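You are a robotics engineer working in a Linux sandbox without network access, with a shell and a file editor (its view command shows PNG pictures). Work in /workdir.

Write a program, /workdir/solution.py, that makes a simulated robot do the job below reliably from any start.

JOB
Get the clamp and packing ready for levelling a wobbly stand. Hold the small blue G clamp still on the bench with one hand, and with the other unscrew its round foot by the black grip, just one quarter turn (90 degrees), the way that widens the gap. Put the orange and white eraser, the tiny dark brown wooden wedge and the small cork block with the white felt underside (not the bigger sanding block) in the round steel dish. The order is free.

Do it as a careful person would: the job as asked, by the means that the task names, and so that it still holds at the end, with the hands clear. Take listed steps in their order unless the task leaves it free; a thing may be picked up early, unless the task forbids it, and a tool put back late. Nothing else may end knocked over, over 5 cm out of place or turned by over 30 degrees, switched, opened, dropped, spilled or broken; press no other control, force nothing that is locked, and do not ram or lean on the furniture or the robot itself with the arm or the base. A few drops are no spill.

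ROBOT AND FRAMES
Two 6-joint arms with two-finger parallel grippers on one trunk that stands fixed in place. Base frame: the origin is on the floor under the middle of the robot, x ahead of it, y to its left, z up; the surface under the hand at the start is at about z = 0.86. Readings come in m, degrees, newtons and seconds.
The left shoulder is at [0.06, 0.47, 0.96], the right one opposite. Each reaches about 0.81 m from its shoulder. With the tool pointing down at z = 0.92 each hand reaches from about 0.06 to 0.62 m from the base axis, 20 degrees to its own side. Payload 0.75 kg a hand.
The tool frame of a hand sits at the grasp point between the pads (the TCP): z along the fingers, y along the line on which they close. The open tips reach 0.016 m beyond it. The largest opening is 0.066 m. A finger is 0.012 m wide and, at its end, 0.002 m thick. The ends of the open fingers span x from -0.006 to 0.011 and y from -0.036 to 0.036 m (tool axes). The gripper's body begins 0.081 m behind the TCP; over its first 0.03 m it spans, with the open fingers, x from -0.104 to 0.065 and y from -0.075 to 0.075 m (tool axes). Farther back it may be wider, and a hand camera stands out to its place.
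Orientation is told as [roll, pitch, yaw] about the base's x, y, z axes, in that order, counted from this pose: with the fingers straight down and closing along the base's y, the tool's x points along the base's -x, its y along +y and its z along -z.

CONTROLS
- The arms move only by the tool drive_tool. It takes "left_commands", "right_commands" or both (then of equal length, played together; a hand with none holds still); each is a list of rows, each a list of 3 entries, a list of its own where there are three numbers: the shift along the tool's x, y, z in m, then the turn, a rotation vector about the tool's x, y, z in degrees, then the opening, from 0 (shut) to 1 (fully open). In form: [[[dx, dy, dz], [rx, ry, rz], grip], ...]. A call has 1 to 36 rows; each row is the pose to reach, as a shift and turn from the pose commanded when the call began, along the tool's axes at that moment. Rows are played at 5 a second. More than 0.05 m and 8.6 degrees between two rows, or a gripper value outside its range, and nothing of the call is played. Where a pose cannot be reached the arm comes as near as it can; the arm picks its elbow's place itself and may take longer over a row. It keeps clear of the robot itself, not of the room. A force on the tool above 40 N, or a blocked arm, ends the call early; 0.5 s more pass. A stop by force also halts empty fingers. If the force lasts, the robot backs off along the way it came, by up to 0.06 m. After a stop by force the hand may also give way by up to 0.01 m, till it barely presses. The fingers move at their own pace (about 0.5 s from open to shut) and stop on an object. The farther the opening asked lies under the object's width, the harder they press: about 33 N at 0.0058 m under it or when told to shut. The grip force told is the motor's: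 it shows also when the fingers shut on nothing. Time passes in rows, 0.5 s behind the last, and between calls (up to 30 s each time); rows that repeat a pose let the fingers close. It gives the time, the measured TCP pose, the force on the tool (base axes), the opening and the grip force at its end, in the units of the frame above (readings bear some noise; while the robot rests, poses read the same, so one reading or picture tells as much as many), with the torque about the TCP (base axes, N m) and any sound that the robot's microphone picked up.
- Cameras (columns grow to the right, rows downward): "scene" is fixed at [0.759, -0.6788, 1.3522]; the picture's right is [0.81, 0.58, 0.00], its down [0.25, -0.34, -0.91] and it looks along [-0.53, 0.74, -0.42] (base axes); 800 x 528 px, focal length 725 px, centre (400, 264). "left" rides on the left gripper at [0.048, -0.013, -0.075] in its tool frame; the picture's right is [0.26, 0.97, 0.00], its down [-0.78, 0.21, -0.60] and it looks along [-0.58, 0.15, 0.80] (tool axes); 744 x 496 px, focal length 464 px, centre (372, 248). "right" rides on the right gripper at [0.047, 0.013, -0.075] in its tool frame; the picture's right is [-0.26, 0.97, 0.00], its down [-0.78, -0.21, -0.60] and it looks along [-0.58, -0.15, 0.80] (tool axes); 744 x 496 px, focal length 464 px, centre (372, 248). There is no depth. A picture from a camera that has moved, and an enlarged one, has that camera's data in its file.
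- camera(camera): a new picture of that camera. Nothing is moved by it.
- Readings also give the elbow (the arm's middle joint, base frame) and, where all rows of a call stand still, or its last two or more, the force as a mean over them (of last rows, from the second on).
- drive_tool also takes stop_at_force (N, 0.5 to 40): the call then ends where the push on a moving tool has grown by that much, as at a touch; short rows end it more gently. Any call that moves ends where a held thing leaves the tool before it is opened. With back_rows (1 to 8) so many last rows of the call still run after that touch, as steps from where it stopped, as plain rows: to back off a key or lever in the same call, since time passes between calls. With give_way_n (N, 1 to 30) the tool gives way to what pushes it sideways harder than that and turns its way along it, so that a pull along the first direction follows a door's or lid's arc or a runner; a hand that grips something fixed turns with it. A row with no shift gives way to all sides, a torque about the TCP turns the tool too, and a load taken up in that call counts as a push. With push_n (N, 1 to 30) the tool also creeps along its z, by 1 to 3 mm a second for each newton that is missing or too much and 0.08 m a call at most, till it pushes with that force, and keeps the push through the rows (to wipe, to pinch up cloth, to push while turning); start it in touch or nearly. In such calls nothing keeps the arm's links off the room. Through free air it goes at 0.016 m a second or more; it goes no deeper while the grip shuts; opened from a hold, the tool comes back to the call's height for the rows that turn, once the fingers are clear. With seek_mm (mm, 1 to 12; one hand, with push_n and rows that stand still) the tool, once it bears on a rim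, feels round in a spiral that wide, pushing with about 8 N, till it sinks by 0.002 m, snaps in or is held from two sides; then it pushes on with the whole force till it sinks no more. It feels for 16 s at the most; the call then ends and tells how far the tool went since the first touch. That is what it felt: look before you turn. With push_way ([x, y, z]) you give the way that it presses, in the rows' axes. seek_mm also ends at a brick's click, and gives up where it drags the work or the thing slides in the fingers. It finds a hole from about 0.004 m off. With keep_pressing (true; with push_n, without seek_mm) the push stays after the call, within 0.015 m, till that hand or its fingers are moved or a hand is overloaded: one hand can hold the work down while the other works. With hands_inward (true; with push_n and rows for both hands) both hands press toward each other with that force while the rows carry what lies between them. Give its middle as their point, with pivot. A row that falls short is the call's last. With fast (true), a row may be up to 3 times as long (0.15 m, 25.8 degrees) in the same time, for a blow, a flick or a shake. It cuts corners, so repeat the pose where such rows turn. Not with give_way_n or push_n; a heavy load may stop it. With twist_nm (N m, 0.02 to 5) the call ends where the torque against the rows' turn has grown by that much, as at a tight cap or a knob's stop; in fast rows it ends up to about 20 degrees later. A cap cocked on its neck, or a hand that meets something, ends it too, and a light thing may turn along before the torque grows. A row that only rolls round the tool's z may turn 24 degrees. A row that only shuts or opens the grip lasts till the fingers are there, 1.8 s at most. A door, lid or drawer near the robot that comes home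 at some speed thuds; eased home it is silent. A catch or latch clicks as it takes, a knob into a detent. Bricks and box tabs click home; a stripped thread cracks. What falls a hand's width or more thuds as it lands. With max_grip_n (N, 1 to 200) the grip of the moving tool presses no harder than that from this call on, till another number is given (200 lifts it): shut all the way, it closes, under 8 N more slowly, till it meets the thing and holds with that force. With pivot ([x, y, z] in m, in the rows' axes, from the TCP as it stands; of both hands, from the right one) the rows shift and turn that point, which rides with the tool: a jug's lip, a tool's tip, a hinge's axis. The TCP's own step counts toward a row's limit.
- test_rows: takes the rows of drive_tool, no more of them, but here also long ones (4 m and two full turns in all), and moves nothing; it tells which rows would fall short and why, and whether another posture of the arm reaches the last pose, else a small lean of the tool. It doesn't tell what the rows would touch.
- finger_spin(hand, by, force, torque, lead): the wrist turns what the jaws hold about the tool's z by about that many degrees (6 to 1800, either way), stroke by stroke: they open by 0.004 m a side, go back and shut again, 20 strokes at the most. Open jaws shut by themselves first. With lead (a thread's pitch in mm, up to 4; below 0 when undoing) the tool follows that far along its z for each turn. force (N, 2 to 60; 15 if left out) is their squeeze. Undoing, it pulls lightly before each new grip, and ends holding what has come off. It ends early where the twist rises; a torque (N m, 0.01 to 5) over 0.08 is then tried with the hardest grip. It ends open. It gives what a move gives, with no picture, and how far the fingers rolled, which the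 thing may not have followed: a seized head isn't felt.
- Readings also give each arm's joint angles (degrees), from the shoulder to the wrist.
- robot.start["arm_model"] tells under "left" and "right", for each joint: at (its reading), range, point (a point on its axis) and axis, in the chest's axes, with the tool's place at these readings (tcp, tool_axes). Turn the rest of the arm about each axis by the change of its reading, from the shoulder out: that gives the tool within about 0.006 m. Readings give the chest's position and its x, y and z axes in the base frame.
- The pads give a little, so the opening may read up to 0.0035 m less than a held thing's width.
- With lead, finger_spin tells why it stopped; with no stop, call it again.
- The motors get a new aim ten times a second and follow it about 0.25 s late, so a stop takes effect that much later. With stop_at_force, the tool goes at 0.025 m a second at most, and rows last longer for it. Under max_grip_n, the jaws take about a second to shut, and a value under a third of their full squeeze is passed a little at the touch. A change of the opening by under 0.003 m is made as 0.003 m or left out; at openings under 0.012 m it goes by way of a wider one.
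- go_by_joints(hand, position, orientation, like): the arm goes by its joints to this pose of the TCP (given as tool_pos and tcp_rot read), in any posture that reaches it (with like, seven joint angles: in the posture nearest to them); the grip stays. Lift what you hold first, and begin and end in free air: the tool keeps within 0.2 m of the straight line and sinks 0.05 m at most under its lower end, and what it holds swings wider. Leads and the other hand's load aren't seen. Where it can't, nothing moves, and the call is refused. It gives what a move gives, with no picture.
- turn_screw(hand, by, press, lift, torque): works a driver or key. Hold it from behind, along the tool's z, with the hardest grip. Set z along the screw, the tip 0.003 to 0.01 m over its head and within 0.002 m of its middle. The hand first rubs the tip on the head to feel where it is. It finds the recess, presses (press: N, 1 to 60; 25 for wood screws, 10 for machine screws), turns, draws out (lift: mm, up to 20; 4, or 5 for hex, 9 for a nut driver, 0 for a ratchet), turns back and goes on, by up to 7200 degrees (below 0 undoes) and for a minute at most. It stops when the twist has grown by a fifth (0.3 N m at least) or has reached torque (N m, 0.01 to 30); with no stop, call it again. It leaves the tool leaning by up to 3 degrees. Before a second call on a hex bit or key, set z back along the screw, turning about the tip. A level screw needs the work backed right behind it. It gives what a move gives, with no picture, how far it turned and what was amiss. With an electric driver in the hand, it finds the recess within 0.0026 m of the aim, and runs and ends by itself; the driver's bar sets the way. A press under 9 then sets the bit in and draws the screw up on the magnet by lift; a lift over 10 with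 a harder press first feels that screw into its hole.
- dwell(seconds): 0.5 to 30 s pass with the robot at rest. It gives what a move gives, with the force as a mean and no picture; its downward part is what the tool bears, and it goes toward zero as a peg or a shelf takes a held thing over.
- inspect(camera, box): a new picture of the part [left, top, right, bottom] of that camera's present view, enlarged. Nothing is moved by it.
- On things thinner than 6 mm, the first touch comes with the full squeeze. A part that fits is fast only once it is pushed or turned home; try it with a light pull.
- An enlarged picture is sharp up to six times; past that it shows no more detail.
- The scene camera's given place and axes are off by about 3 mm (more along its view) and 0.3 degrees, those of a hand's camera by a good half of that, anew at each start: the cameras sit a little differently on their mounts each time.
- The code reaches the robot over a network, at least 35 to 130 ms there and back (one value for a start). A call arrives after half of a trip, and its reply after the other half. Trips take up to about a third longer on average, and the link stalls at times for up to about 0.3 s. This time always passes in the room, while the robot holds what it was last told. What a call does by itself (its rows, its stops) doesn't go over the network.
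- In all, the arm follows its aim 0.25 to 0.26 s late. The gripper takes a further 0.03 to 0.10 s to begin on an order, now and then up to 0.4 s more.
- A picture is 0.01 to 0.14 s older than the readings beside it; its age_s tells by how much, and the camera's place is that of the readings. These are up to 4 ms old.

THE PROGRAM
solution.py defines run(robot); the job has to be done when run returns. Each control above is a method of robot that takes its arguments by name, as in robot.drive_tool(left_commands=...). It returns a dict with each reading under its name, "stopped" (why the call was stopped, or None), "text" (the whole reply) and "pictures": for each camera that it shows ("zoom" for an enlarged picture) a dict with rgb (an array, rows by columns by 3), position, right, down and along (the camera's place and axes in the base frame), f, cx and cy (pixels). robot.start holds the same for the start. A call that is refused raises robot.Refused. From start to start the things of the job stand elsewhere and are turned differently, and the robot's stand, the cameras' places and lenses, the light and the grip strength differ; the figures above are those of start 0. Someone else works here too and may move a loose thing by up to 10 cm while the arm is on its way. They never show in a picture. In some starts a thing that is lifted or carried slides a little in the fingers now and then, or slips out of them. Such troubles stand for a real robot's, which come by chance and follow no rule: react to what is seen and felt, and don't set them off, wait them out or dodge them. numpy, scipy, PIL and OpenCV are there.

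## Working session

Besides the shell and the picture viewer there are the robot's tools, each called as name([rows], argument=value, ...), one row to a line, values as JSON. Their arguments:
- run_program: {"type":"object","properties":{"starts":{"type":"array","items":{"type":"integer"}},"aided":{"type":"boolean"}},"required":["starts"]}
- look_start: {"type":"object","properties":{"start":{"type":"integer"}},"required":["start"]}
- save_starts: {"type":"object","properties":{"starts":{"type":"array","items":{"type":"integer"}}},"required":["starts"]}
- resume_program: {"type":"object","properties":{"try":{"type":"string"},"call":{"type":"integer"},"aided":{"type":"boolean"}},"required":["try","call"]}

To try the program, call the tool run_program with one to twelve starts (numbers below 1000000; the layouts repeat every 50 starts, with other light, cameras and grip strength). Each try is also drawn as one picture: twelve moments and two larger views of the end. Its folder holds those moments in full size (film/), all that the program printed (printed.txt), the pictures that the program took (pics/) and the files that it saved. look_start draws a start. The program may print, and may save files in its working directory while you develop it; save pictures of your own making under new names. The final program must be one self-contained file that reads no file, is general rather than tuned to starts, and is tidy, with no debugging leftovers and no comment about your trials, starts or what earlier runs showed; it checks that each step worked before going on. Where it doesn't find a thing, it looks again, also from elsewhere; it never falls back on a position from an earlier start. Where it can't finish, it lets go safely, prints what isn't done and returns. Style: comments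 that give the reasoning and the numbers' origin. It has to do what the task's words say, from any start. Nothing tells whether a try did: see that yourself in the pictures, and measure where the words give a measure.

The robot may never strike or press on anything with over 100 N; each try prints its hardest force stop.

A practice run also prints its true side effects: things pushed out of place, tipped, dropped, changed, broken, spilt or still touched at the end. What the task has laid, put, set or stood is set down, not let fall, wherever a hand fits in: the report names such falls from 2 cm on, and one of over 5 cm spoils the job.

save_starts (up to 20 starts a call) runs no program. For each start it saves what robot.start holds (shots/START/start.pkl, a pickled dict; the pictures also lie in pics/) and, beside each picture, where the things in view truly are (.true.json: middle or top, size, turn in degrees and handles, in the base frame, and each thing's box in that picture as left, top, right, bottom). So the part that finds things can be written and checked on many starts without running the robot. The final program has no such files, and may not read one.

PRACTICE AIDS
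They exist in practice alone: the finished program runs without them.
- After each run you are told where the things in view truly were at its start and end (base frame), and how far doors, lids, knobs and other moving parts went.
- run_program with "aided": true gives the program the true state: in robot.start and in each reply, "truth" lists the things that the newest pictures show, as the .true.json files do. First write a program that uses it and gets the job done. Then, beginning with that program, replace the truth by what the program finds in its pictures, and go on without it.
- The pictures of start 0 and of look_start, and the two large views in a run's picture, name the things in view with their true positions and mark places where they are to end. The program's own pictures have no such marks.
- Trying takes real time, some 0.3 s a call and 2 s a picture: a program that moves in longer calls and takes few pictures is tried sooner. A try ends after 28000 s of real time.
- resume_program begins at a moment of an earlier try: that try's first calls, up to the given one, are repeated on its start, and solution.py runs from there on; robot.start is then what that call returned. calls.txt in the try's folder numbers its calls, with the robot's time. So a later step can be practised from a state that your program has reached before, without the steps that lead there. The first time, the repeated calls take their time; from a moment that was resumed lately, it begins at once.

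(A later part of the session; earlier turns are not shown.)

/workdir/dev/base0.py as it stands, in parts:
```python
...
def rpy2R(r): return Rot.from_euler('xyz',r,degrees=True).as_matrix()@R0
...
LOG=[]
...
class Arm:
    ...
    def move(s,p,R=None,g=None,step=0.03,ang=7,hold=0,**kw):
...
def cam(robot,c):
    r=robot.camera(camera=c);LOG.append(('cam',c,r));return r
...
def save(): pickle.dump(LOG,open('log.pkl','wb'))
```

View /workdir/v/a.jpg

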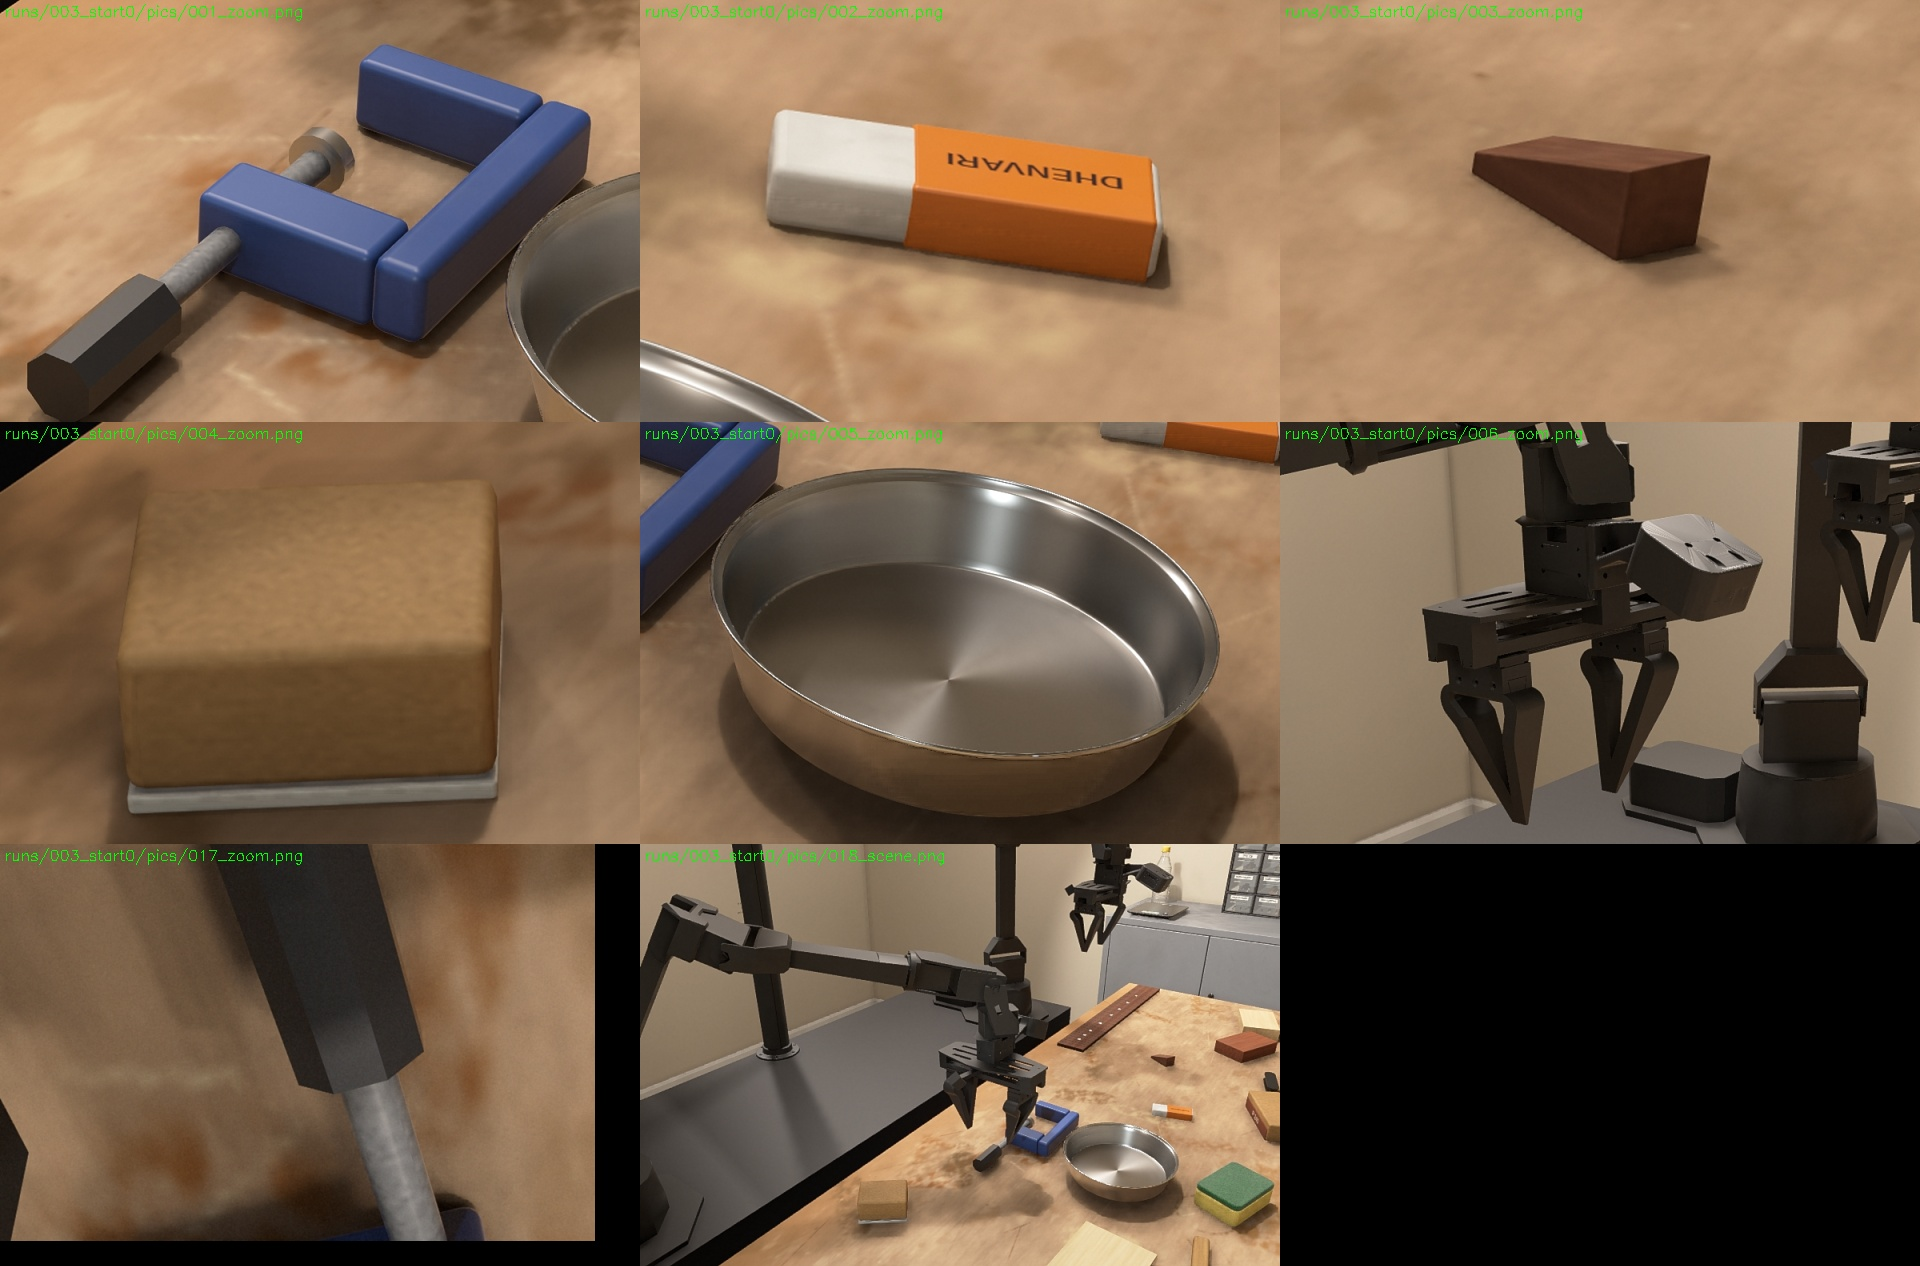

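View /workdir/v/b.jpg

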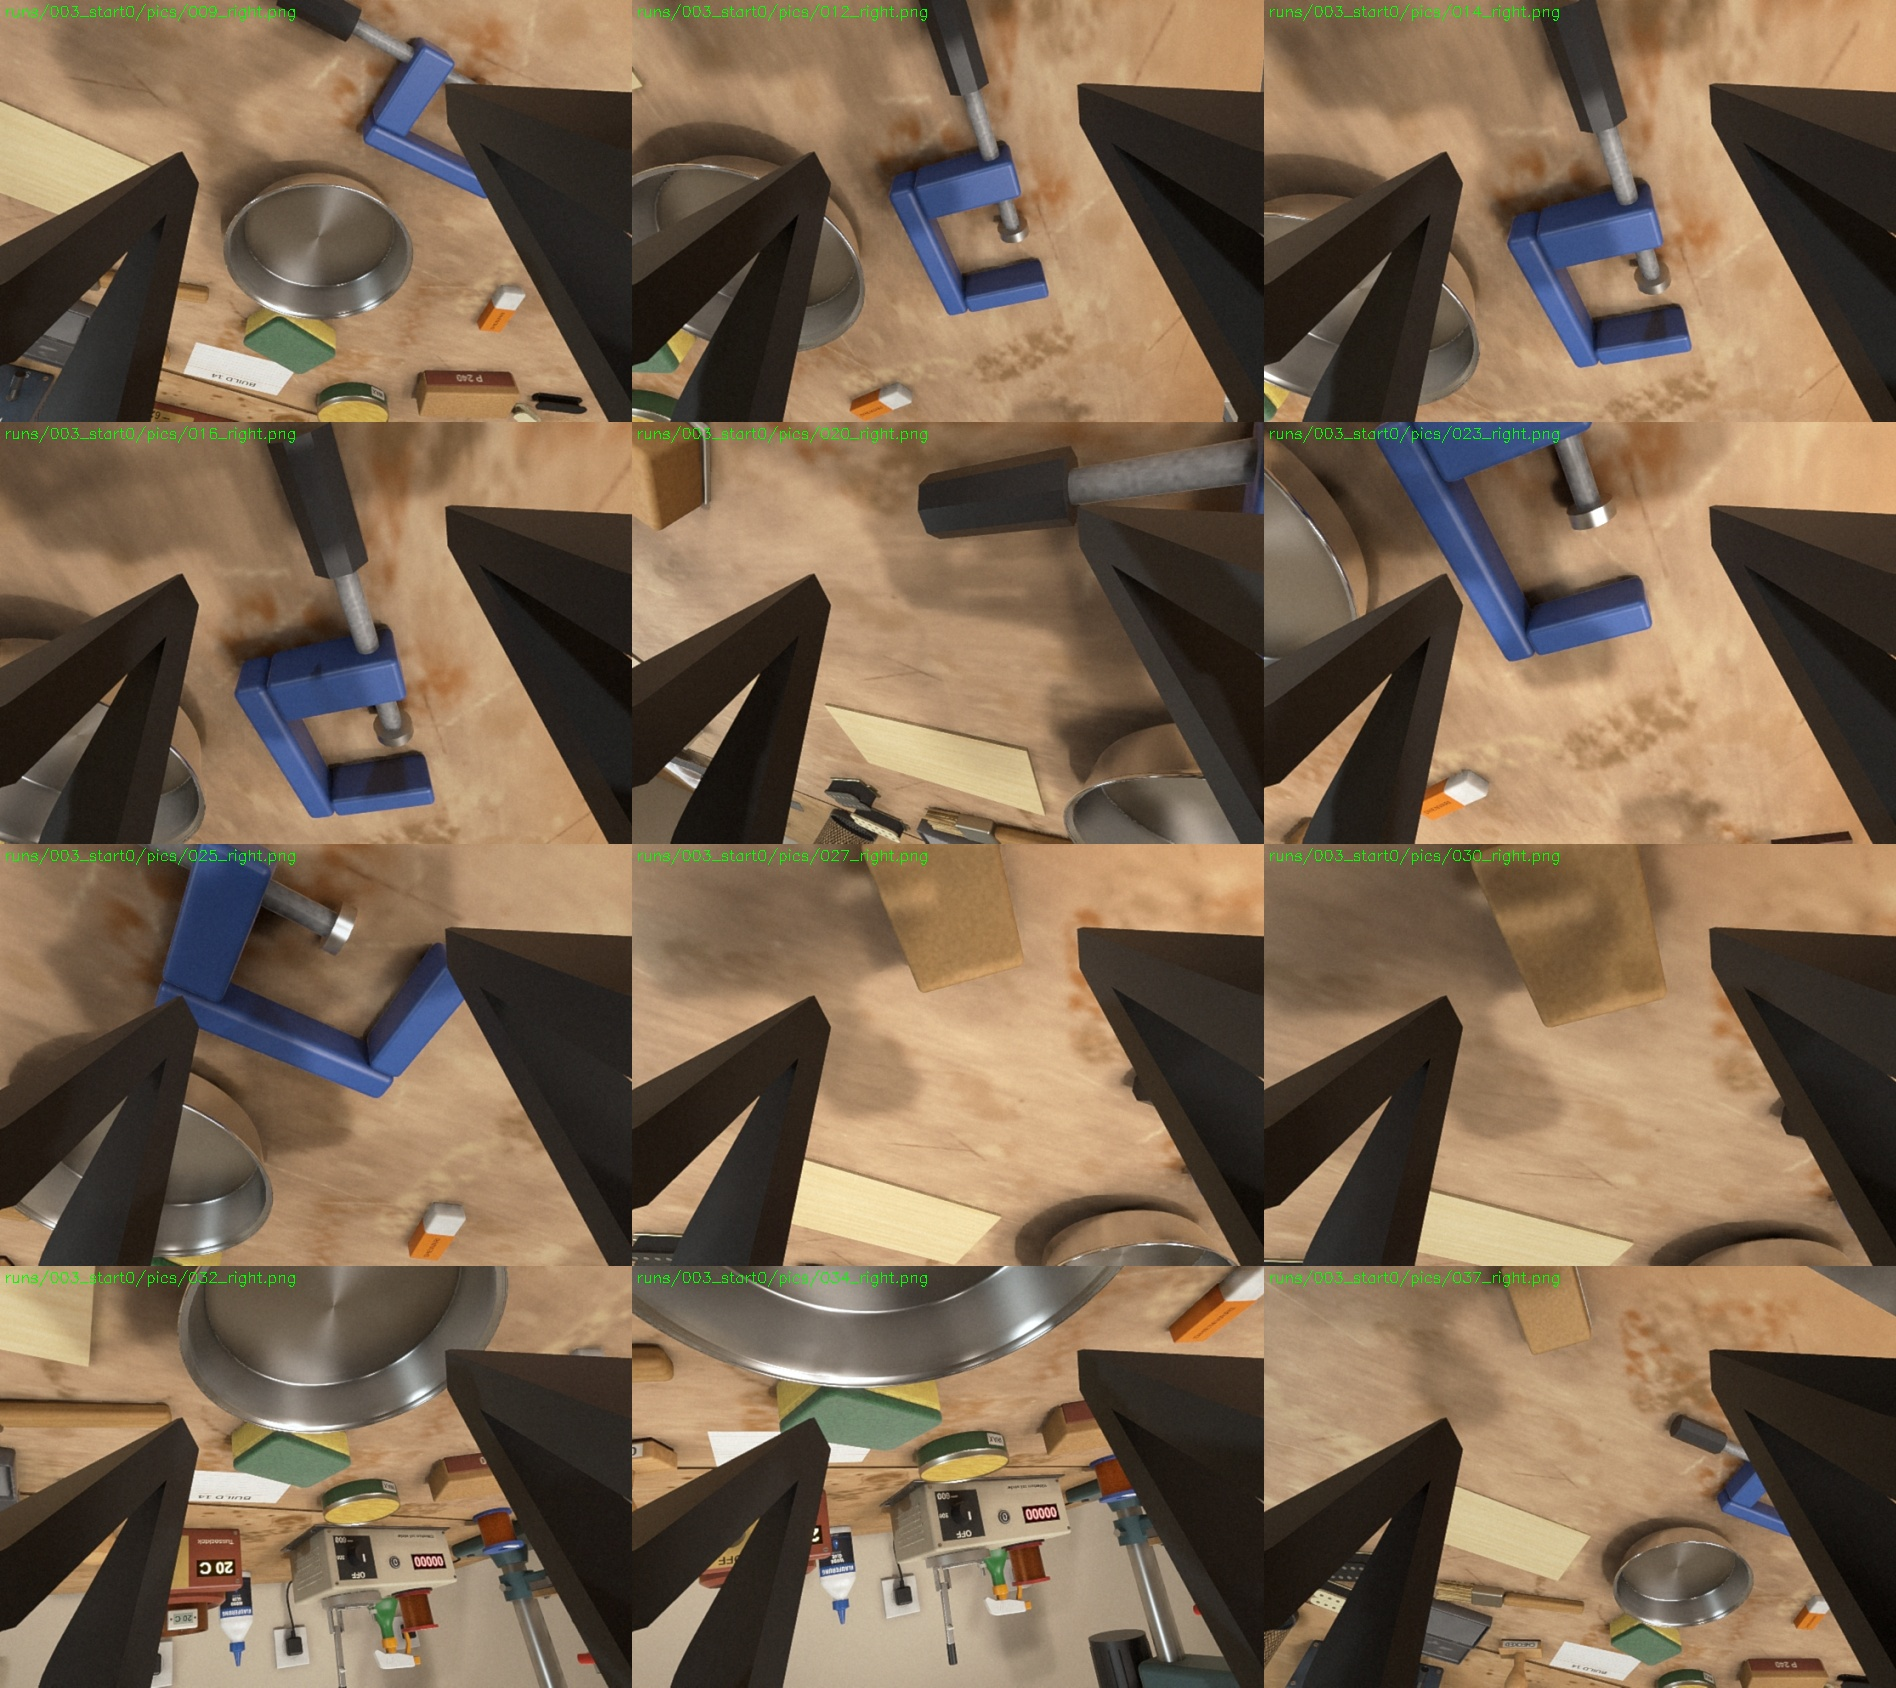

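View /workdir/v/c.jpg

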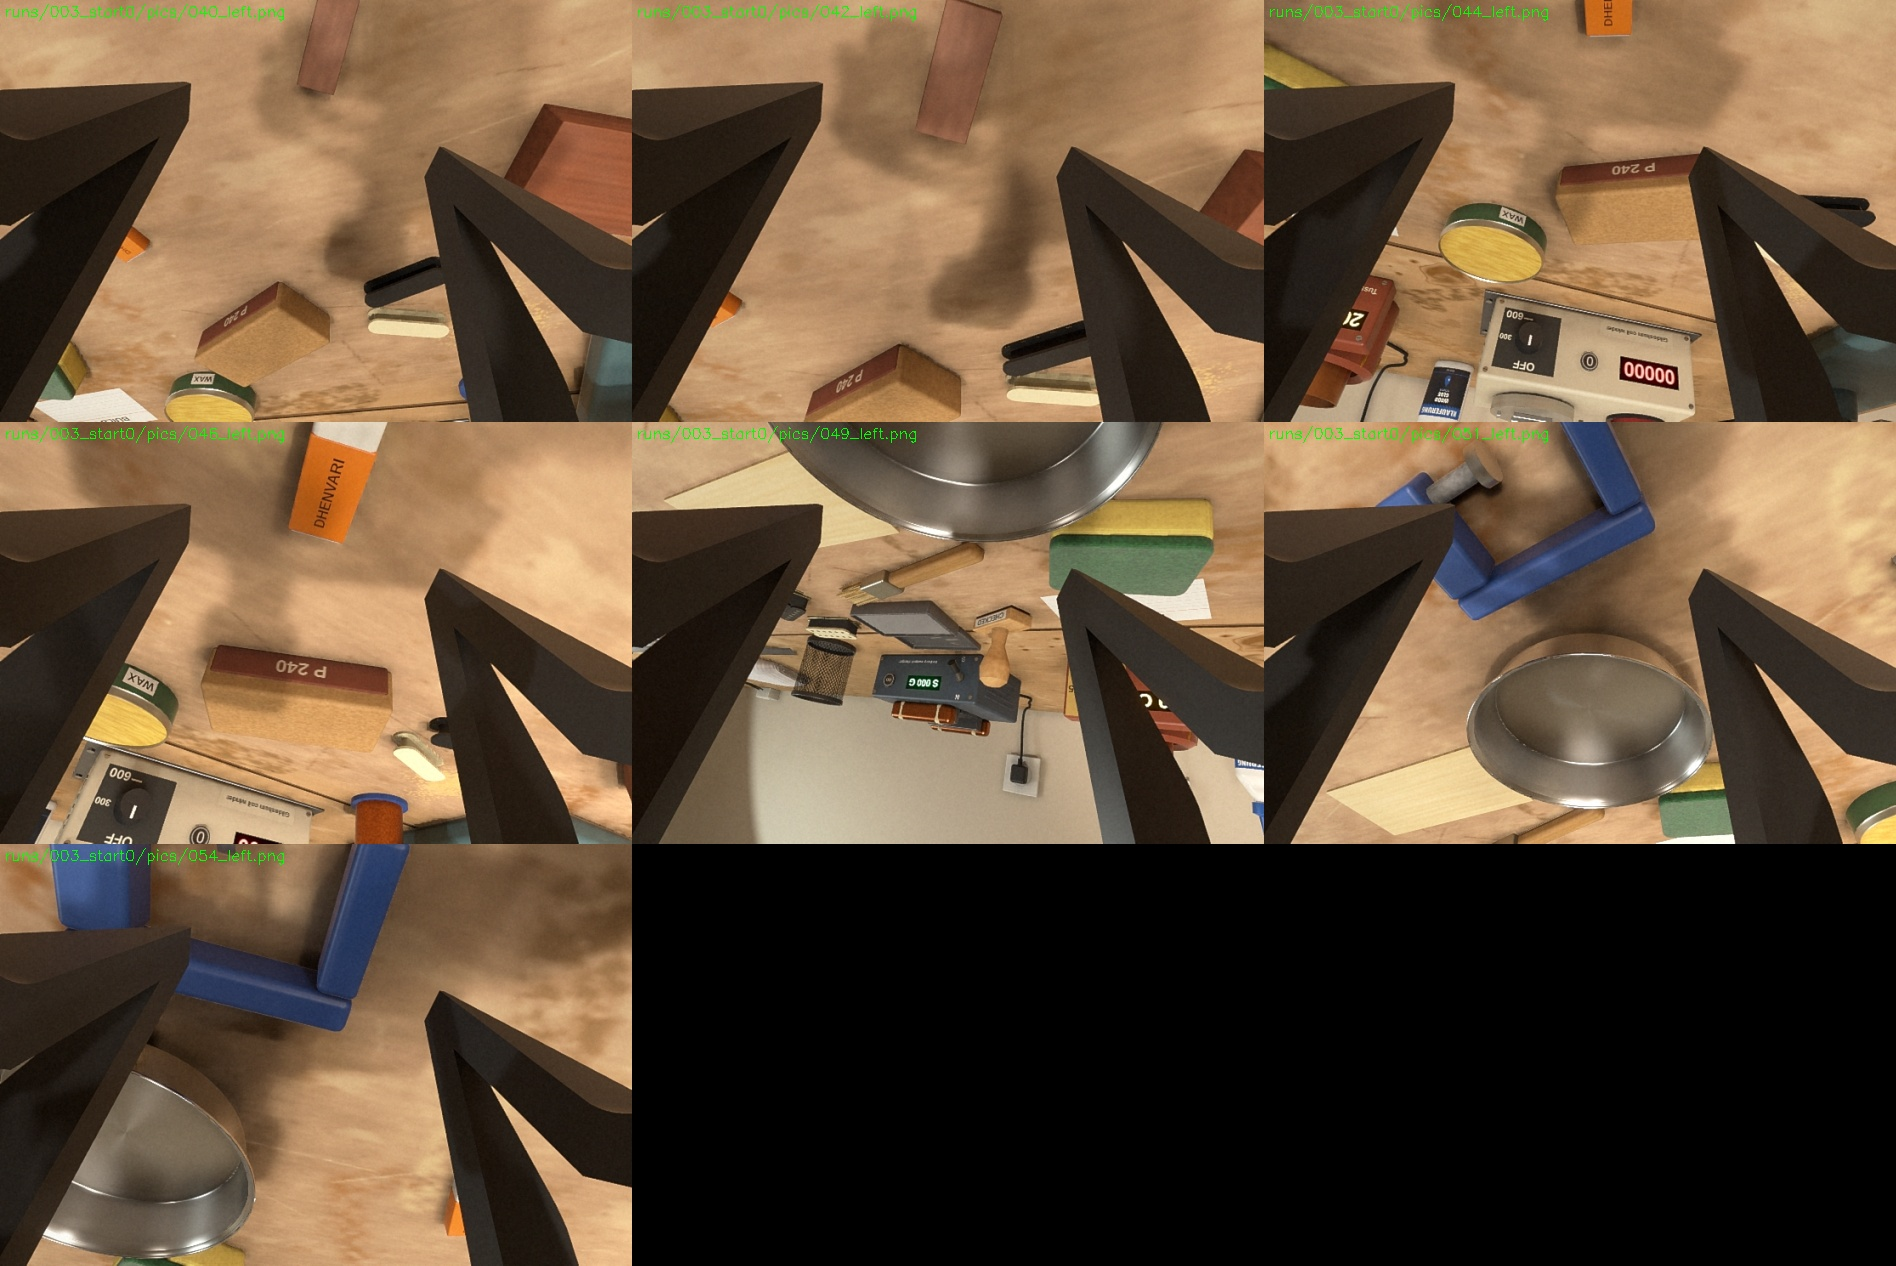

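```bash
cd /workdir; python3 - <<'E'
import cv2,numpy as np
im=cv2.imread('runs/003_start0/pics/001_zoom.png')
c=im[300:528,0:300]; c=cv2.resize(c,None,fx=4,fy=4,interpolation=cv2.INTER_CUBIC)
c=(255*(c/255.)**0.6).astype(np.uint8)
cv2.imwrite('v/a.jpg',c)
E
cat runs/003_start0/pics/001_zoom.json; cat runs/003_start0/pics/017_zoom.json
```

```text
{"position": [0.759, -0.6788, 1.3522], "right": [0.8114, 0.5845, 0.0], "down": [0.2469, -0.3428, -0.9064], "along": [-0.5298, 0.7354, -0.4225], "f": 3829.8, "cx": -48.8, "cy": -242.9, "age_s": 0.031}{"position": [0.3763, -0.1513, 1.0024], "right": [-0.9659, 0.2592, -0.0013], "down": [0.205, 0.7668, 0.6083], "along": [0.1586, 0.5873, -0.7937], "f": 1151.1, "cx": 377.0, "cy": 466.2, "age_s": 0.037}
```

View /workdir/v/a.jpg

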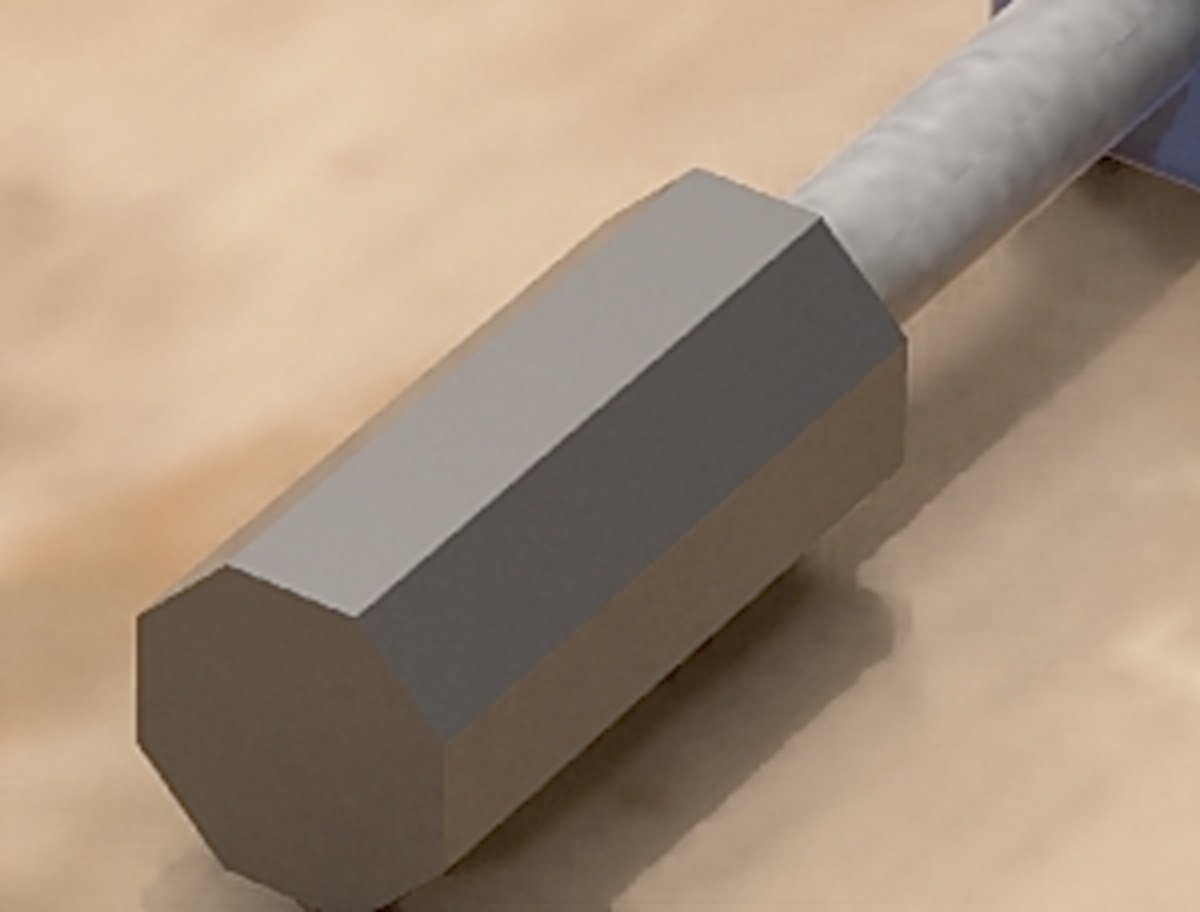

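```bash
cd /workdir; cat > dev/g0.py <<'E'
import numpy as np,cv2,pickle,json
from scipy.spatial.transform import Rotation as Rot
from scipy.optimize import least_squares
def camof(p):
    R=np.array([p['right'],p['down'],p['along']]).T
    U,_,V=np.linalg.svd(R)
    return dict(R=U@V,t=np.array(p['position']),f=p['f'],c=np.array([p['cx'],p['cy']]))
def proj(c,X):
    q=(np.asarray(X)-c['t'])@c['R'];return q[...,:2]/q[...,2:]*c['f']+c['c']
def back(c,uv,z):
    d=np.r_[(np.array(uv)-c['c'])/c['f'],1]@c['R'].T
    return c['t']+d*(z-c['t'][2])/d[2]
E
python3 - <<'E'
import sys;sys.path.insert(0,'dev')
from g0 import *
# look at top-down rectifications at chosen heights
def rect(f,z,x0,y0,x1,y1,s=5000):
    im=cv2.imread(f);c=camof(json.load(open(f.replace('.png','.json'))))
    xs=np.arange(x0,x1,1/s);ys=np.arange(y0,y1,1/s)
    X,Y=np.meshgrid(xs,ys,indexing='ij')
    uv=proj(c,np.stack([X,Y,X*0+z],-1)).astype(np.float32)-.5
    o=cv2.remap(im,uv[...,0],uv[...,1],cv2.INTER_CUBIC)
    for x in np.arange(np.ceil(x0*100)/100,x1,0.01): 
        cv2.line(o,(0,int((x-x0)*s)),(15,int((x-x0)*s)),(0,255,0)); cv2.putText(o,'%.2f'%x,(16,int((x-x0)*s)+4),0,0.4,(0,255,0))
    for y in np.arange(np.ceil(y0*100)/100,y1,0.01):
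        cv2.line(o,(int((y-y0)*s),0),(int((y-y0)*s),15),(0,255,0)); cv2.putText(o,'%.2f'%y,(int((y-y0)*s)-15,28),0,0.35,(0,255,0))
    return o
P='runs/003_start0/pics/'
a=rect(P+'001_zoom.png',0.883,0.36,-0.14,0.47,0.08)
b=rect(P+'012_right.png',0.883,0.36,-0.14,0.47,0.08)
cv2.imwrite('v/a.jpg',np.vstack([a,b]))
E
```

```text
(no output)
```

View /workdir/v/a.jpg

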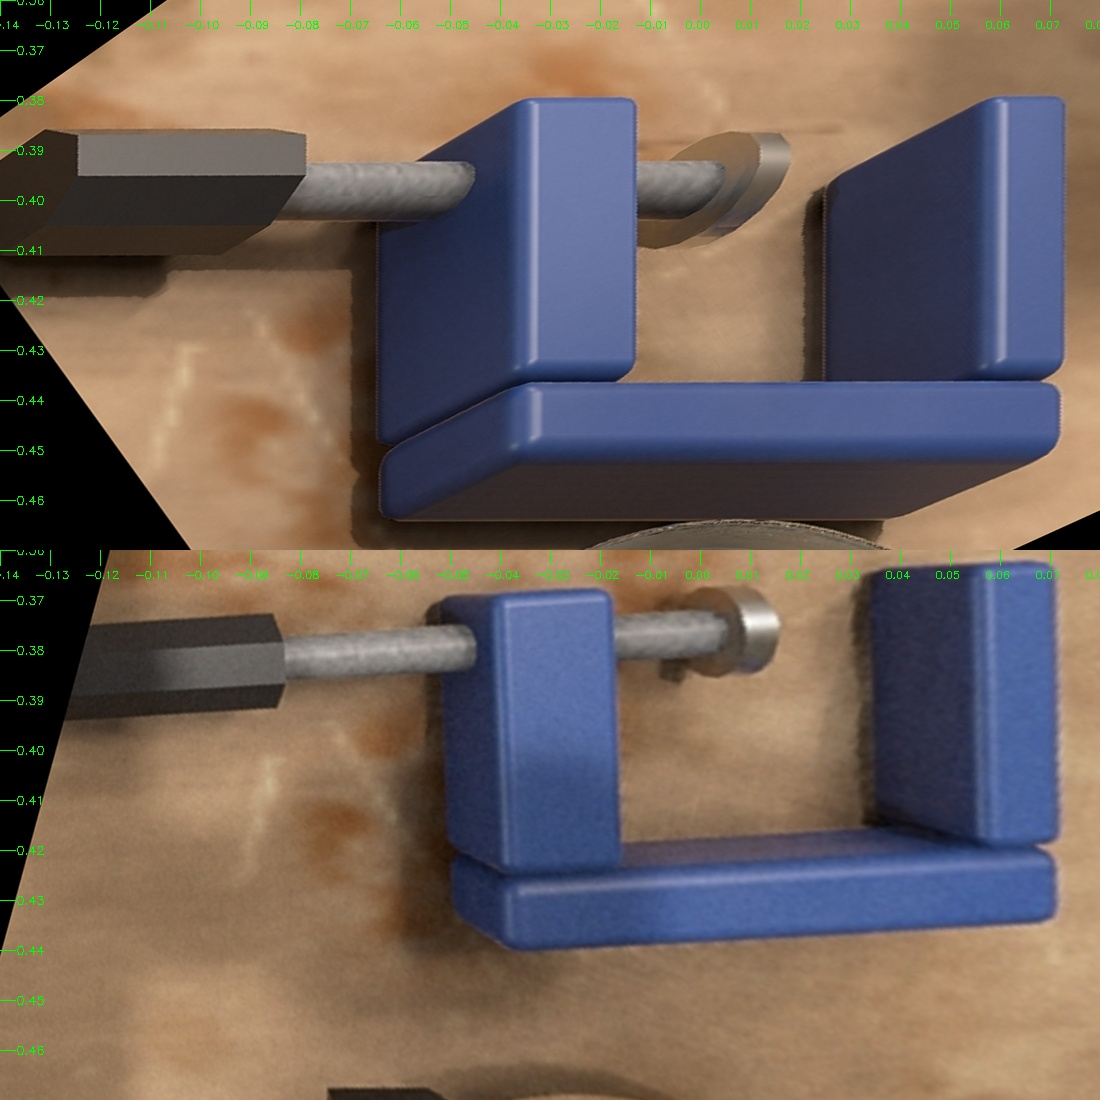

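```bash
cd /workdir; python3 - <<'E'
import pickle,numpy as np
for s in (0,5,11):
    d=pickle.load(open(f'shots/{s}/start.pkl','rb'))
    for h in ('left','right'):
        m=d['arm_model'][h];P=np.array(m['point']);t=np.array(m['tcp'])
        u=P[3]-P[1];f=P[5]-P[3];w=t-P[5]
        el=lambda v:np.degrees(np.arctan2(v[2],np.hypot(*v[:2])))
        print(h,m['at'],'len',np.linalg.norm(u).round(4),np.linalg.norm(f).round(4),np.linalg.norm(w).round(4),'az',np.degrees(np.arctan2(f[1],f[0])).round(2),'el',el(u).round(2),el(f).round(2),el(w).round(2))
E
cat dev/base0.py > solution.py; cat >> solution.py <<'E'
def rd(robot,A,t):
    r=robot.dwell(seconds=t);h=A.h
    mp=np.array(r[h+'_tool_pos']);mR=rpy2R(r[h+'_tcp_rot'])
    print('   dwell',t,'err mm',((mp-A.p)*1000).round(1),'deg',Rot.from_matrix(mR@A.R.T).as_rotvec(degrees=True).round(1),'F',r[h+'_wrist_force'])
def run(robot):
    L=Arm(robot,'left');R=Arm(robot,'right')
    LOG.append(('start',robot.start))
    L.move([0.35,0.3,1.1])
    o=rpy2R([0,0,45])
    R.move([0.45,-0.2,1.0],o)
    for t in (0.5,0.5,1,2): rd(robot,R,t)
    R.move([0.45,-0.2,0.95],o)
    for t in (0.5,0.5,1,2): rd(robot,R,t)
    print('small steps down')
    for k in range(1,6): R.move([0.45,-0.2,0.95-0.002*k])
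    print('small steps up')
    for k in range(1,6): R.move([0.45,-0.2,0.94+0.002*k])
    print('small steps x')
    for k in range(1,6): R.move([0.45+0.002*k,-0.2,0.95])
    for k in range(1,6): R.move([0.46-0.002*k,-0.2,0.95])
    print('small steps y')
    for k in range(1,6): R.move([0.45,-0.2+0.002*k,0.95])
    print('slow moves')
    for st in (0.01,0.005,0.002):
        R.move([0.45,-0.2,0.98]); R.move([0.45,-0.2,0.92],step=st); rd(robot,R,1)
    for hold in (2,5,10):
        R.move([0.45,-0.2,0.98],hold=hold); R.move([0.45,-0.2,0.92],step=0.01,hold=hold)
    print('touch')
    r=R.move([0.45,-0.2,0.85],step=0.004,stop_at_force=5); print(r['text'])
    rd(robot,R,1)
    r=robot.drive_tool(right_commands=[[[0,0,0],[0,0,0],1.0]]); print(r['right_tool_pos'],r['right_wrist_force'])
    r=robot.drive_tool(right_commands=[[[0,0,-0.025],[0,0,0],1.0],[[0,0,-0.05],[0,0,0],1.0]]+[[[0,0,-0.05],[0,0,0],1.0]]*5); print(r['right_tool_pos'],r['right_tcp_rot'],r['right_wrist_force'])
    r=robot.go_by_joints(hand='right',position=[0.50,-0.3,0.98],orientation=[0,-65,21]);print(r['text'])
    R.p=np.array([0.5,-0.3,0.98]);R.R=rpy2R([0,-65,21]);rd(robot,R,1)
    r=R.move([0.5,-0.3,0.86],step=0.004,stop_at_force=5); print(r['text'])
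    cam(robot,'scene');cam(robot,'right')
    save()
E
```

```text
left [49.89, 8.29, 0.0, 64.04, 0.0, 108.4, 49.82] len 0.3059 0.3 0.1997 az -49.88 el 70.48 17.66 -89.27
right [59.91, 11.54, 0.0, 67.74, -0.07, 101.3, 59.78] len 0.3058 0.3 0.1997 az 59.89 el 67.24 10.72 -89.43
left [60.36, 17.47, 0.0, 59.05, -0.05, 104.13, 60.37] len 0.3058 0.3 0.1997 az -60.36 el 61.31 13.47 -89.34
right [50.27, 8.3, 0.0, 72.2, -0.01, 100.21, 50.2] len 0.3059 0.3001 0.1997 az 50.26 el 70.48 9.49 -89.31
left [60.93, 22.62, 0.0, 51.32, 0.01, 106.79, 60.81] len 0.3058 0.3 0.1998 az -60.95 el 56.15 16.06 -89.28
right [39.02, 1.34, 0.0, 81.04, -0.02, 98.26, 38.89] len 0.3058 0.3 0.1998 az 39.02 el 77.43 7.62 -89.37
```

run_program(starts=[5], aided=true)

```text
start 5: the program ran to its end; ended at 83 s after 60 calls; force stops 0; side effects: none; picture: runs/004_start5/film.png
truly, at the start (base frame, m): small G clamp middle [0.415, -0.038, 0.872], turned -90.0 degrees; small G clamp screw middle [0.39, -0.134, 0.872], turned to 0.0 degrees (shut -4320.0, open 2880.0); eraser middle [0.586, 0.194, 0.866], turned 86.0 degrees; steel parts dish middle [0.55, -0.06, 0.881], turned -90.0 degrees; mahogany wedge middle [0.437, 0.087, 0.87], turned 64.0 degrees; felt-faced cork rubbing block middle [0.33, -0.081, 0.876], turned 88.0 degrees; small G clamp pad middle [0.39, -0.039, 0.872], slid to 0.0 (shut -0.036, open 0.024); maple headstock veneer middle [0.595, -0.27, 0.861], turned -93.0 degrees
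truly, at the end (base frame, m): small G clamp middle [0.415, -0.038, 0.872], turned -90.0 degrees; small G clamp screw middle [0.39, -0.134, 0.872], turned to 0.0 degrees (shut -4320.0, open 2880.0); eraser middle [0.586, 0.194, 0.866], turned 86.0 degrees; steel parts dish middle [0.55, -0.06, 0.881], turned -90.0 degrees; mahogany wedge middle [0.437, 0.087, 0.87], turned 64.0 degrees; felt-faced cork rubbing block middle [0.33, -0.081, 0.876], turned 88.0 degrees; maple headstock veneer middle [0.595, -0.27, 0.861], turned -93.0 degrees; glue brush middle [0.7, -0.229, 0.867], turned -77.0 degrees; black humbucker pickup middle [0.72, -0.43, 0.869], turned -69.0 degrees; small G clamp pad middle [0.39, -0.039, 0.872], slid to 0.0 (shut -0.036, open 0.024); slotted rosewood fingerboard middle [0.31, 0.5, 0.863], turned -90.0 degrees; ink pad middle [0.825, -0.3, 0.868], turned -96.0 degrees; cream humbucker pickup middle [0.795, -0.43, 0.869], turned -103.0 degrees; sponge middle [0.69, -0.04, 0.876]; rubber stamp middle [0.81, -0.18, 0.898], turned -66.0 degrees; mahogany block middle [0.6, 0.46, 0.872], turned -116.0 degrees
truly, parts that move: small G clamp screw turns from -4320 (shut) to 2880 (open) degrees: 0 at the start, 0 to 0 on the way, 0 at the end; small G clamp pad slides from -36 (shut) to 24 (open) mm: 0 at the start, 0 to 0 on the way, 0 at the end; left bench drawer slides from 0 (shut) to 340 (open) mm: 0 at the start, 0 to 0 on the way, 0 at the end; caliper slider slides from 0 (shut) to 110 (open) mm: -0 at the start, -0 to -0 on the way, -0 at the end
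the tool's z of: [180.0, -160.0]
chest position: [-0.0001, 0.0001, 0.96]
chest axes: [[1.0, 0.0, 0.0001], [0.0, 1.0, 0.0], [-0.0001, 0.0, 1.0]]
stopped in row 15 (right hand): the force on the tool changed by as much as was asked; the commanded pose now lies on the row's line, as far along as the tool got
   dwell 1 err mm [-0.5  0.7 27.1] deg [ 0.2 -0.1  0.2] F [-0.3, 0.2, -1.1]
[0.4495, -0.1994, 0.8771] [-0.6, 1.0, -0.2]
[0.4467, -0.201, 0.9127] [0.4, 1.6, 45.3] [0.9, -0.3, -6.7]
time: 80.1
left_tool_pos: [0.351, 0.2994, 1.0986]
left_tcp_rot: [0.2, 0.6, 0.1]
left_wrist_force: [1.1, -0.2, 1.0]
left_wrist_torque: [0.07, 0.11, 0.03]
left_finger_gap: 0.066
left_grasp_force: 0.0
left_joint angles: [30.3, -3.4, 0.0, 86.6, 0.2, 97.5, 30.4]
left_elbow: [0.0959, 0.4489, 1.2631]
right_tool_pos: [0.5004, -0.2987, 0.9646]
right_tcp_rot: [-0.1, -62.4, 21.3]
right_wrist_force: [13.1, 7.0, -3.0]
right_wrist_torque: [-0.07, 0.36, -0.06]
right_finger_gap: 0.066
right_grasp_force: 0.1
right_joint angles: [21.3, 2.4, 0.0, 129.5, 0.2, -14.3, -0.3]
right_elbow: [0.1271, -0.4438, 1.2569]
chest position: [-0.0, 0.0001, 0.96]
chest axes: [[1.0, 0.0, 0.0], [0.0, 1.0, 0.0], [0.0, 0.0, 1.0]]
   dwell 1 err mm [  0.4   1.  -14.9] deg [-0.8  1.9  0.4] F [12.8, 6.8, -2.4]
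right t 83.0 cmd [ 0.5  -0.3   0.86] [  0. -65.  21.] err mm [-1.100e+00 -1.000e-01  1.045e+02] deg [-0.5  1.2  0.2] F [-0.8, 0.1, -3.4] gap 0.066 stopped in row 4 (right hand): the force on the tool changed by as much as was asked; the commanded pose now lies on the row's line, as far along as the tool got []
time: 83.0
left_tool_pos: [0.351, 0.2994, 1.0985]
left_tcp_rot: [0.2, 0.6, 0.1]
left_wrist_force: [0.3, 0.2, 0.0]
left_wrist_torque: [0.08, 0.11, 0.0]
left_finger_gap: 0.066
left_grasp_force: 0.0
left_joint angles: [30.3, -3.4, 0.0, 86.6, 0.2, 97.5, 30.4]
left_elbow: [0.0959, 0.4489, 1.2631]
right_tool_pos: [0.4989, -0.3001, 0.9645]
right_tcp_rot: [0.0, -63.7, 21.2]
right_wrist_force: [-0.8, 0.1, -3.4]
right_wrist_torque: [0.13, -0.29, -0.03]
right_finger_gap: 0.066
right_grasp_force: 0.1
right_joint angles: [21.2, 2.4, 0.0, 130.6, -0.2, -16.6, 0.1]
right_elbow: [0.1271, -0.4438, 1.2569]
right joints allow a turn about the tool's z of: [170.0, -170.0]
chest position: [-0.0, 0.0001, 0.96]
chest axes: [[1.0, 0.0, 0.0], [0.0, 1.0, 0.0], [0.0, 0.0, 1.0]]
stopped in row 4 (right hand): the force on the tool changed by as much as was asked; the commanded pose now lies on the row's line, as far along as the tool got
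```

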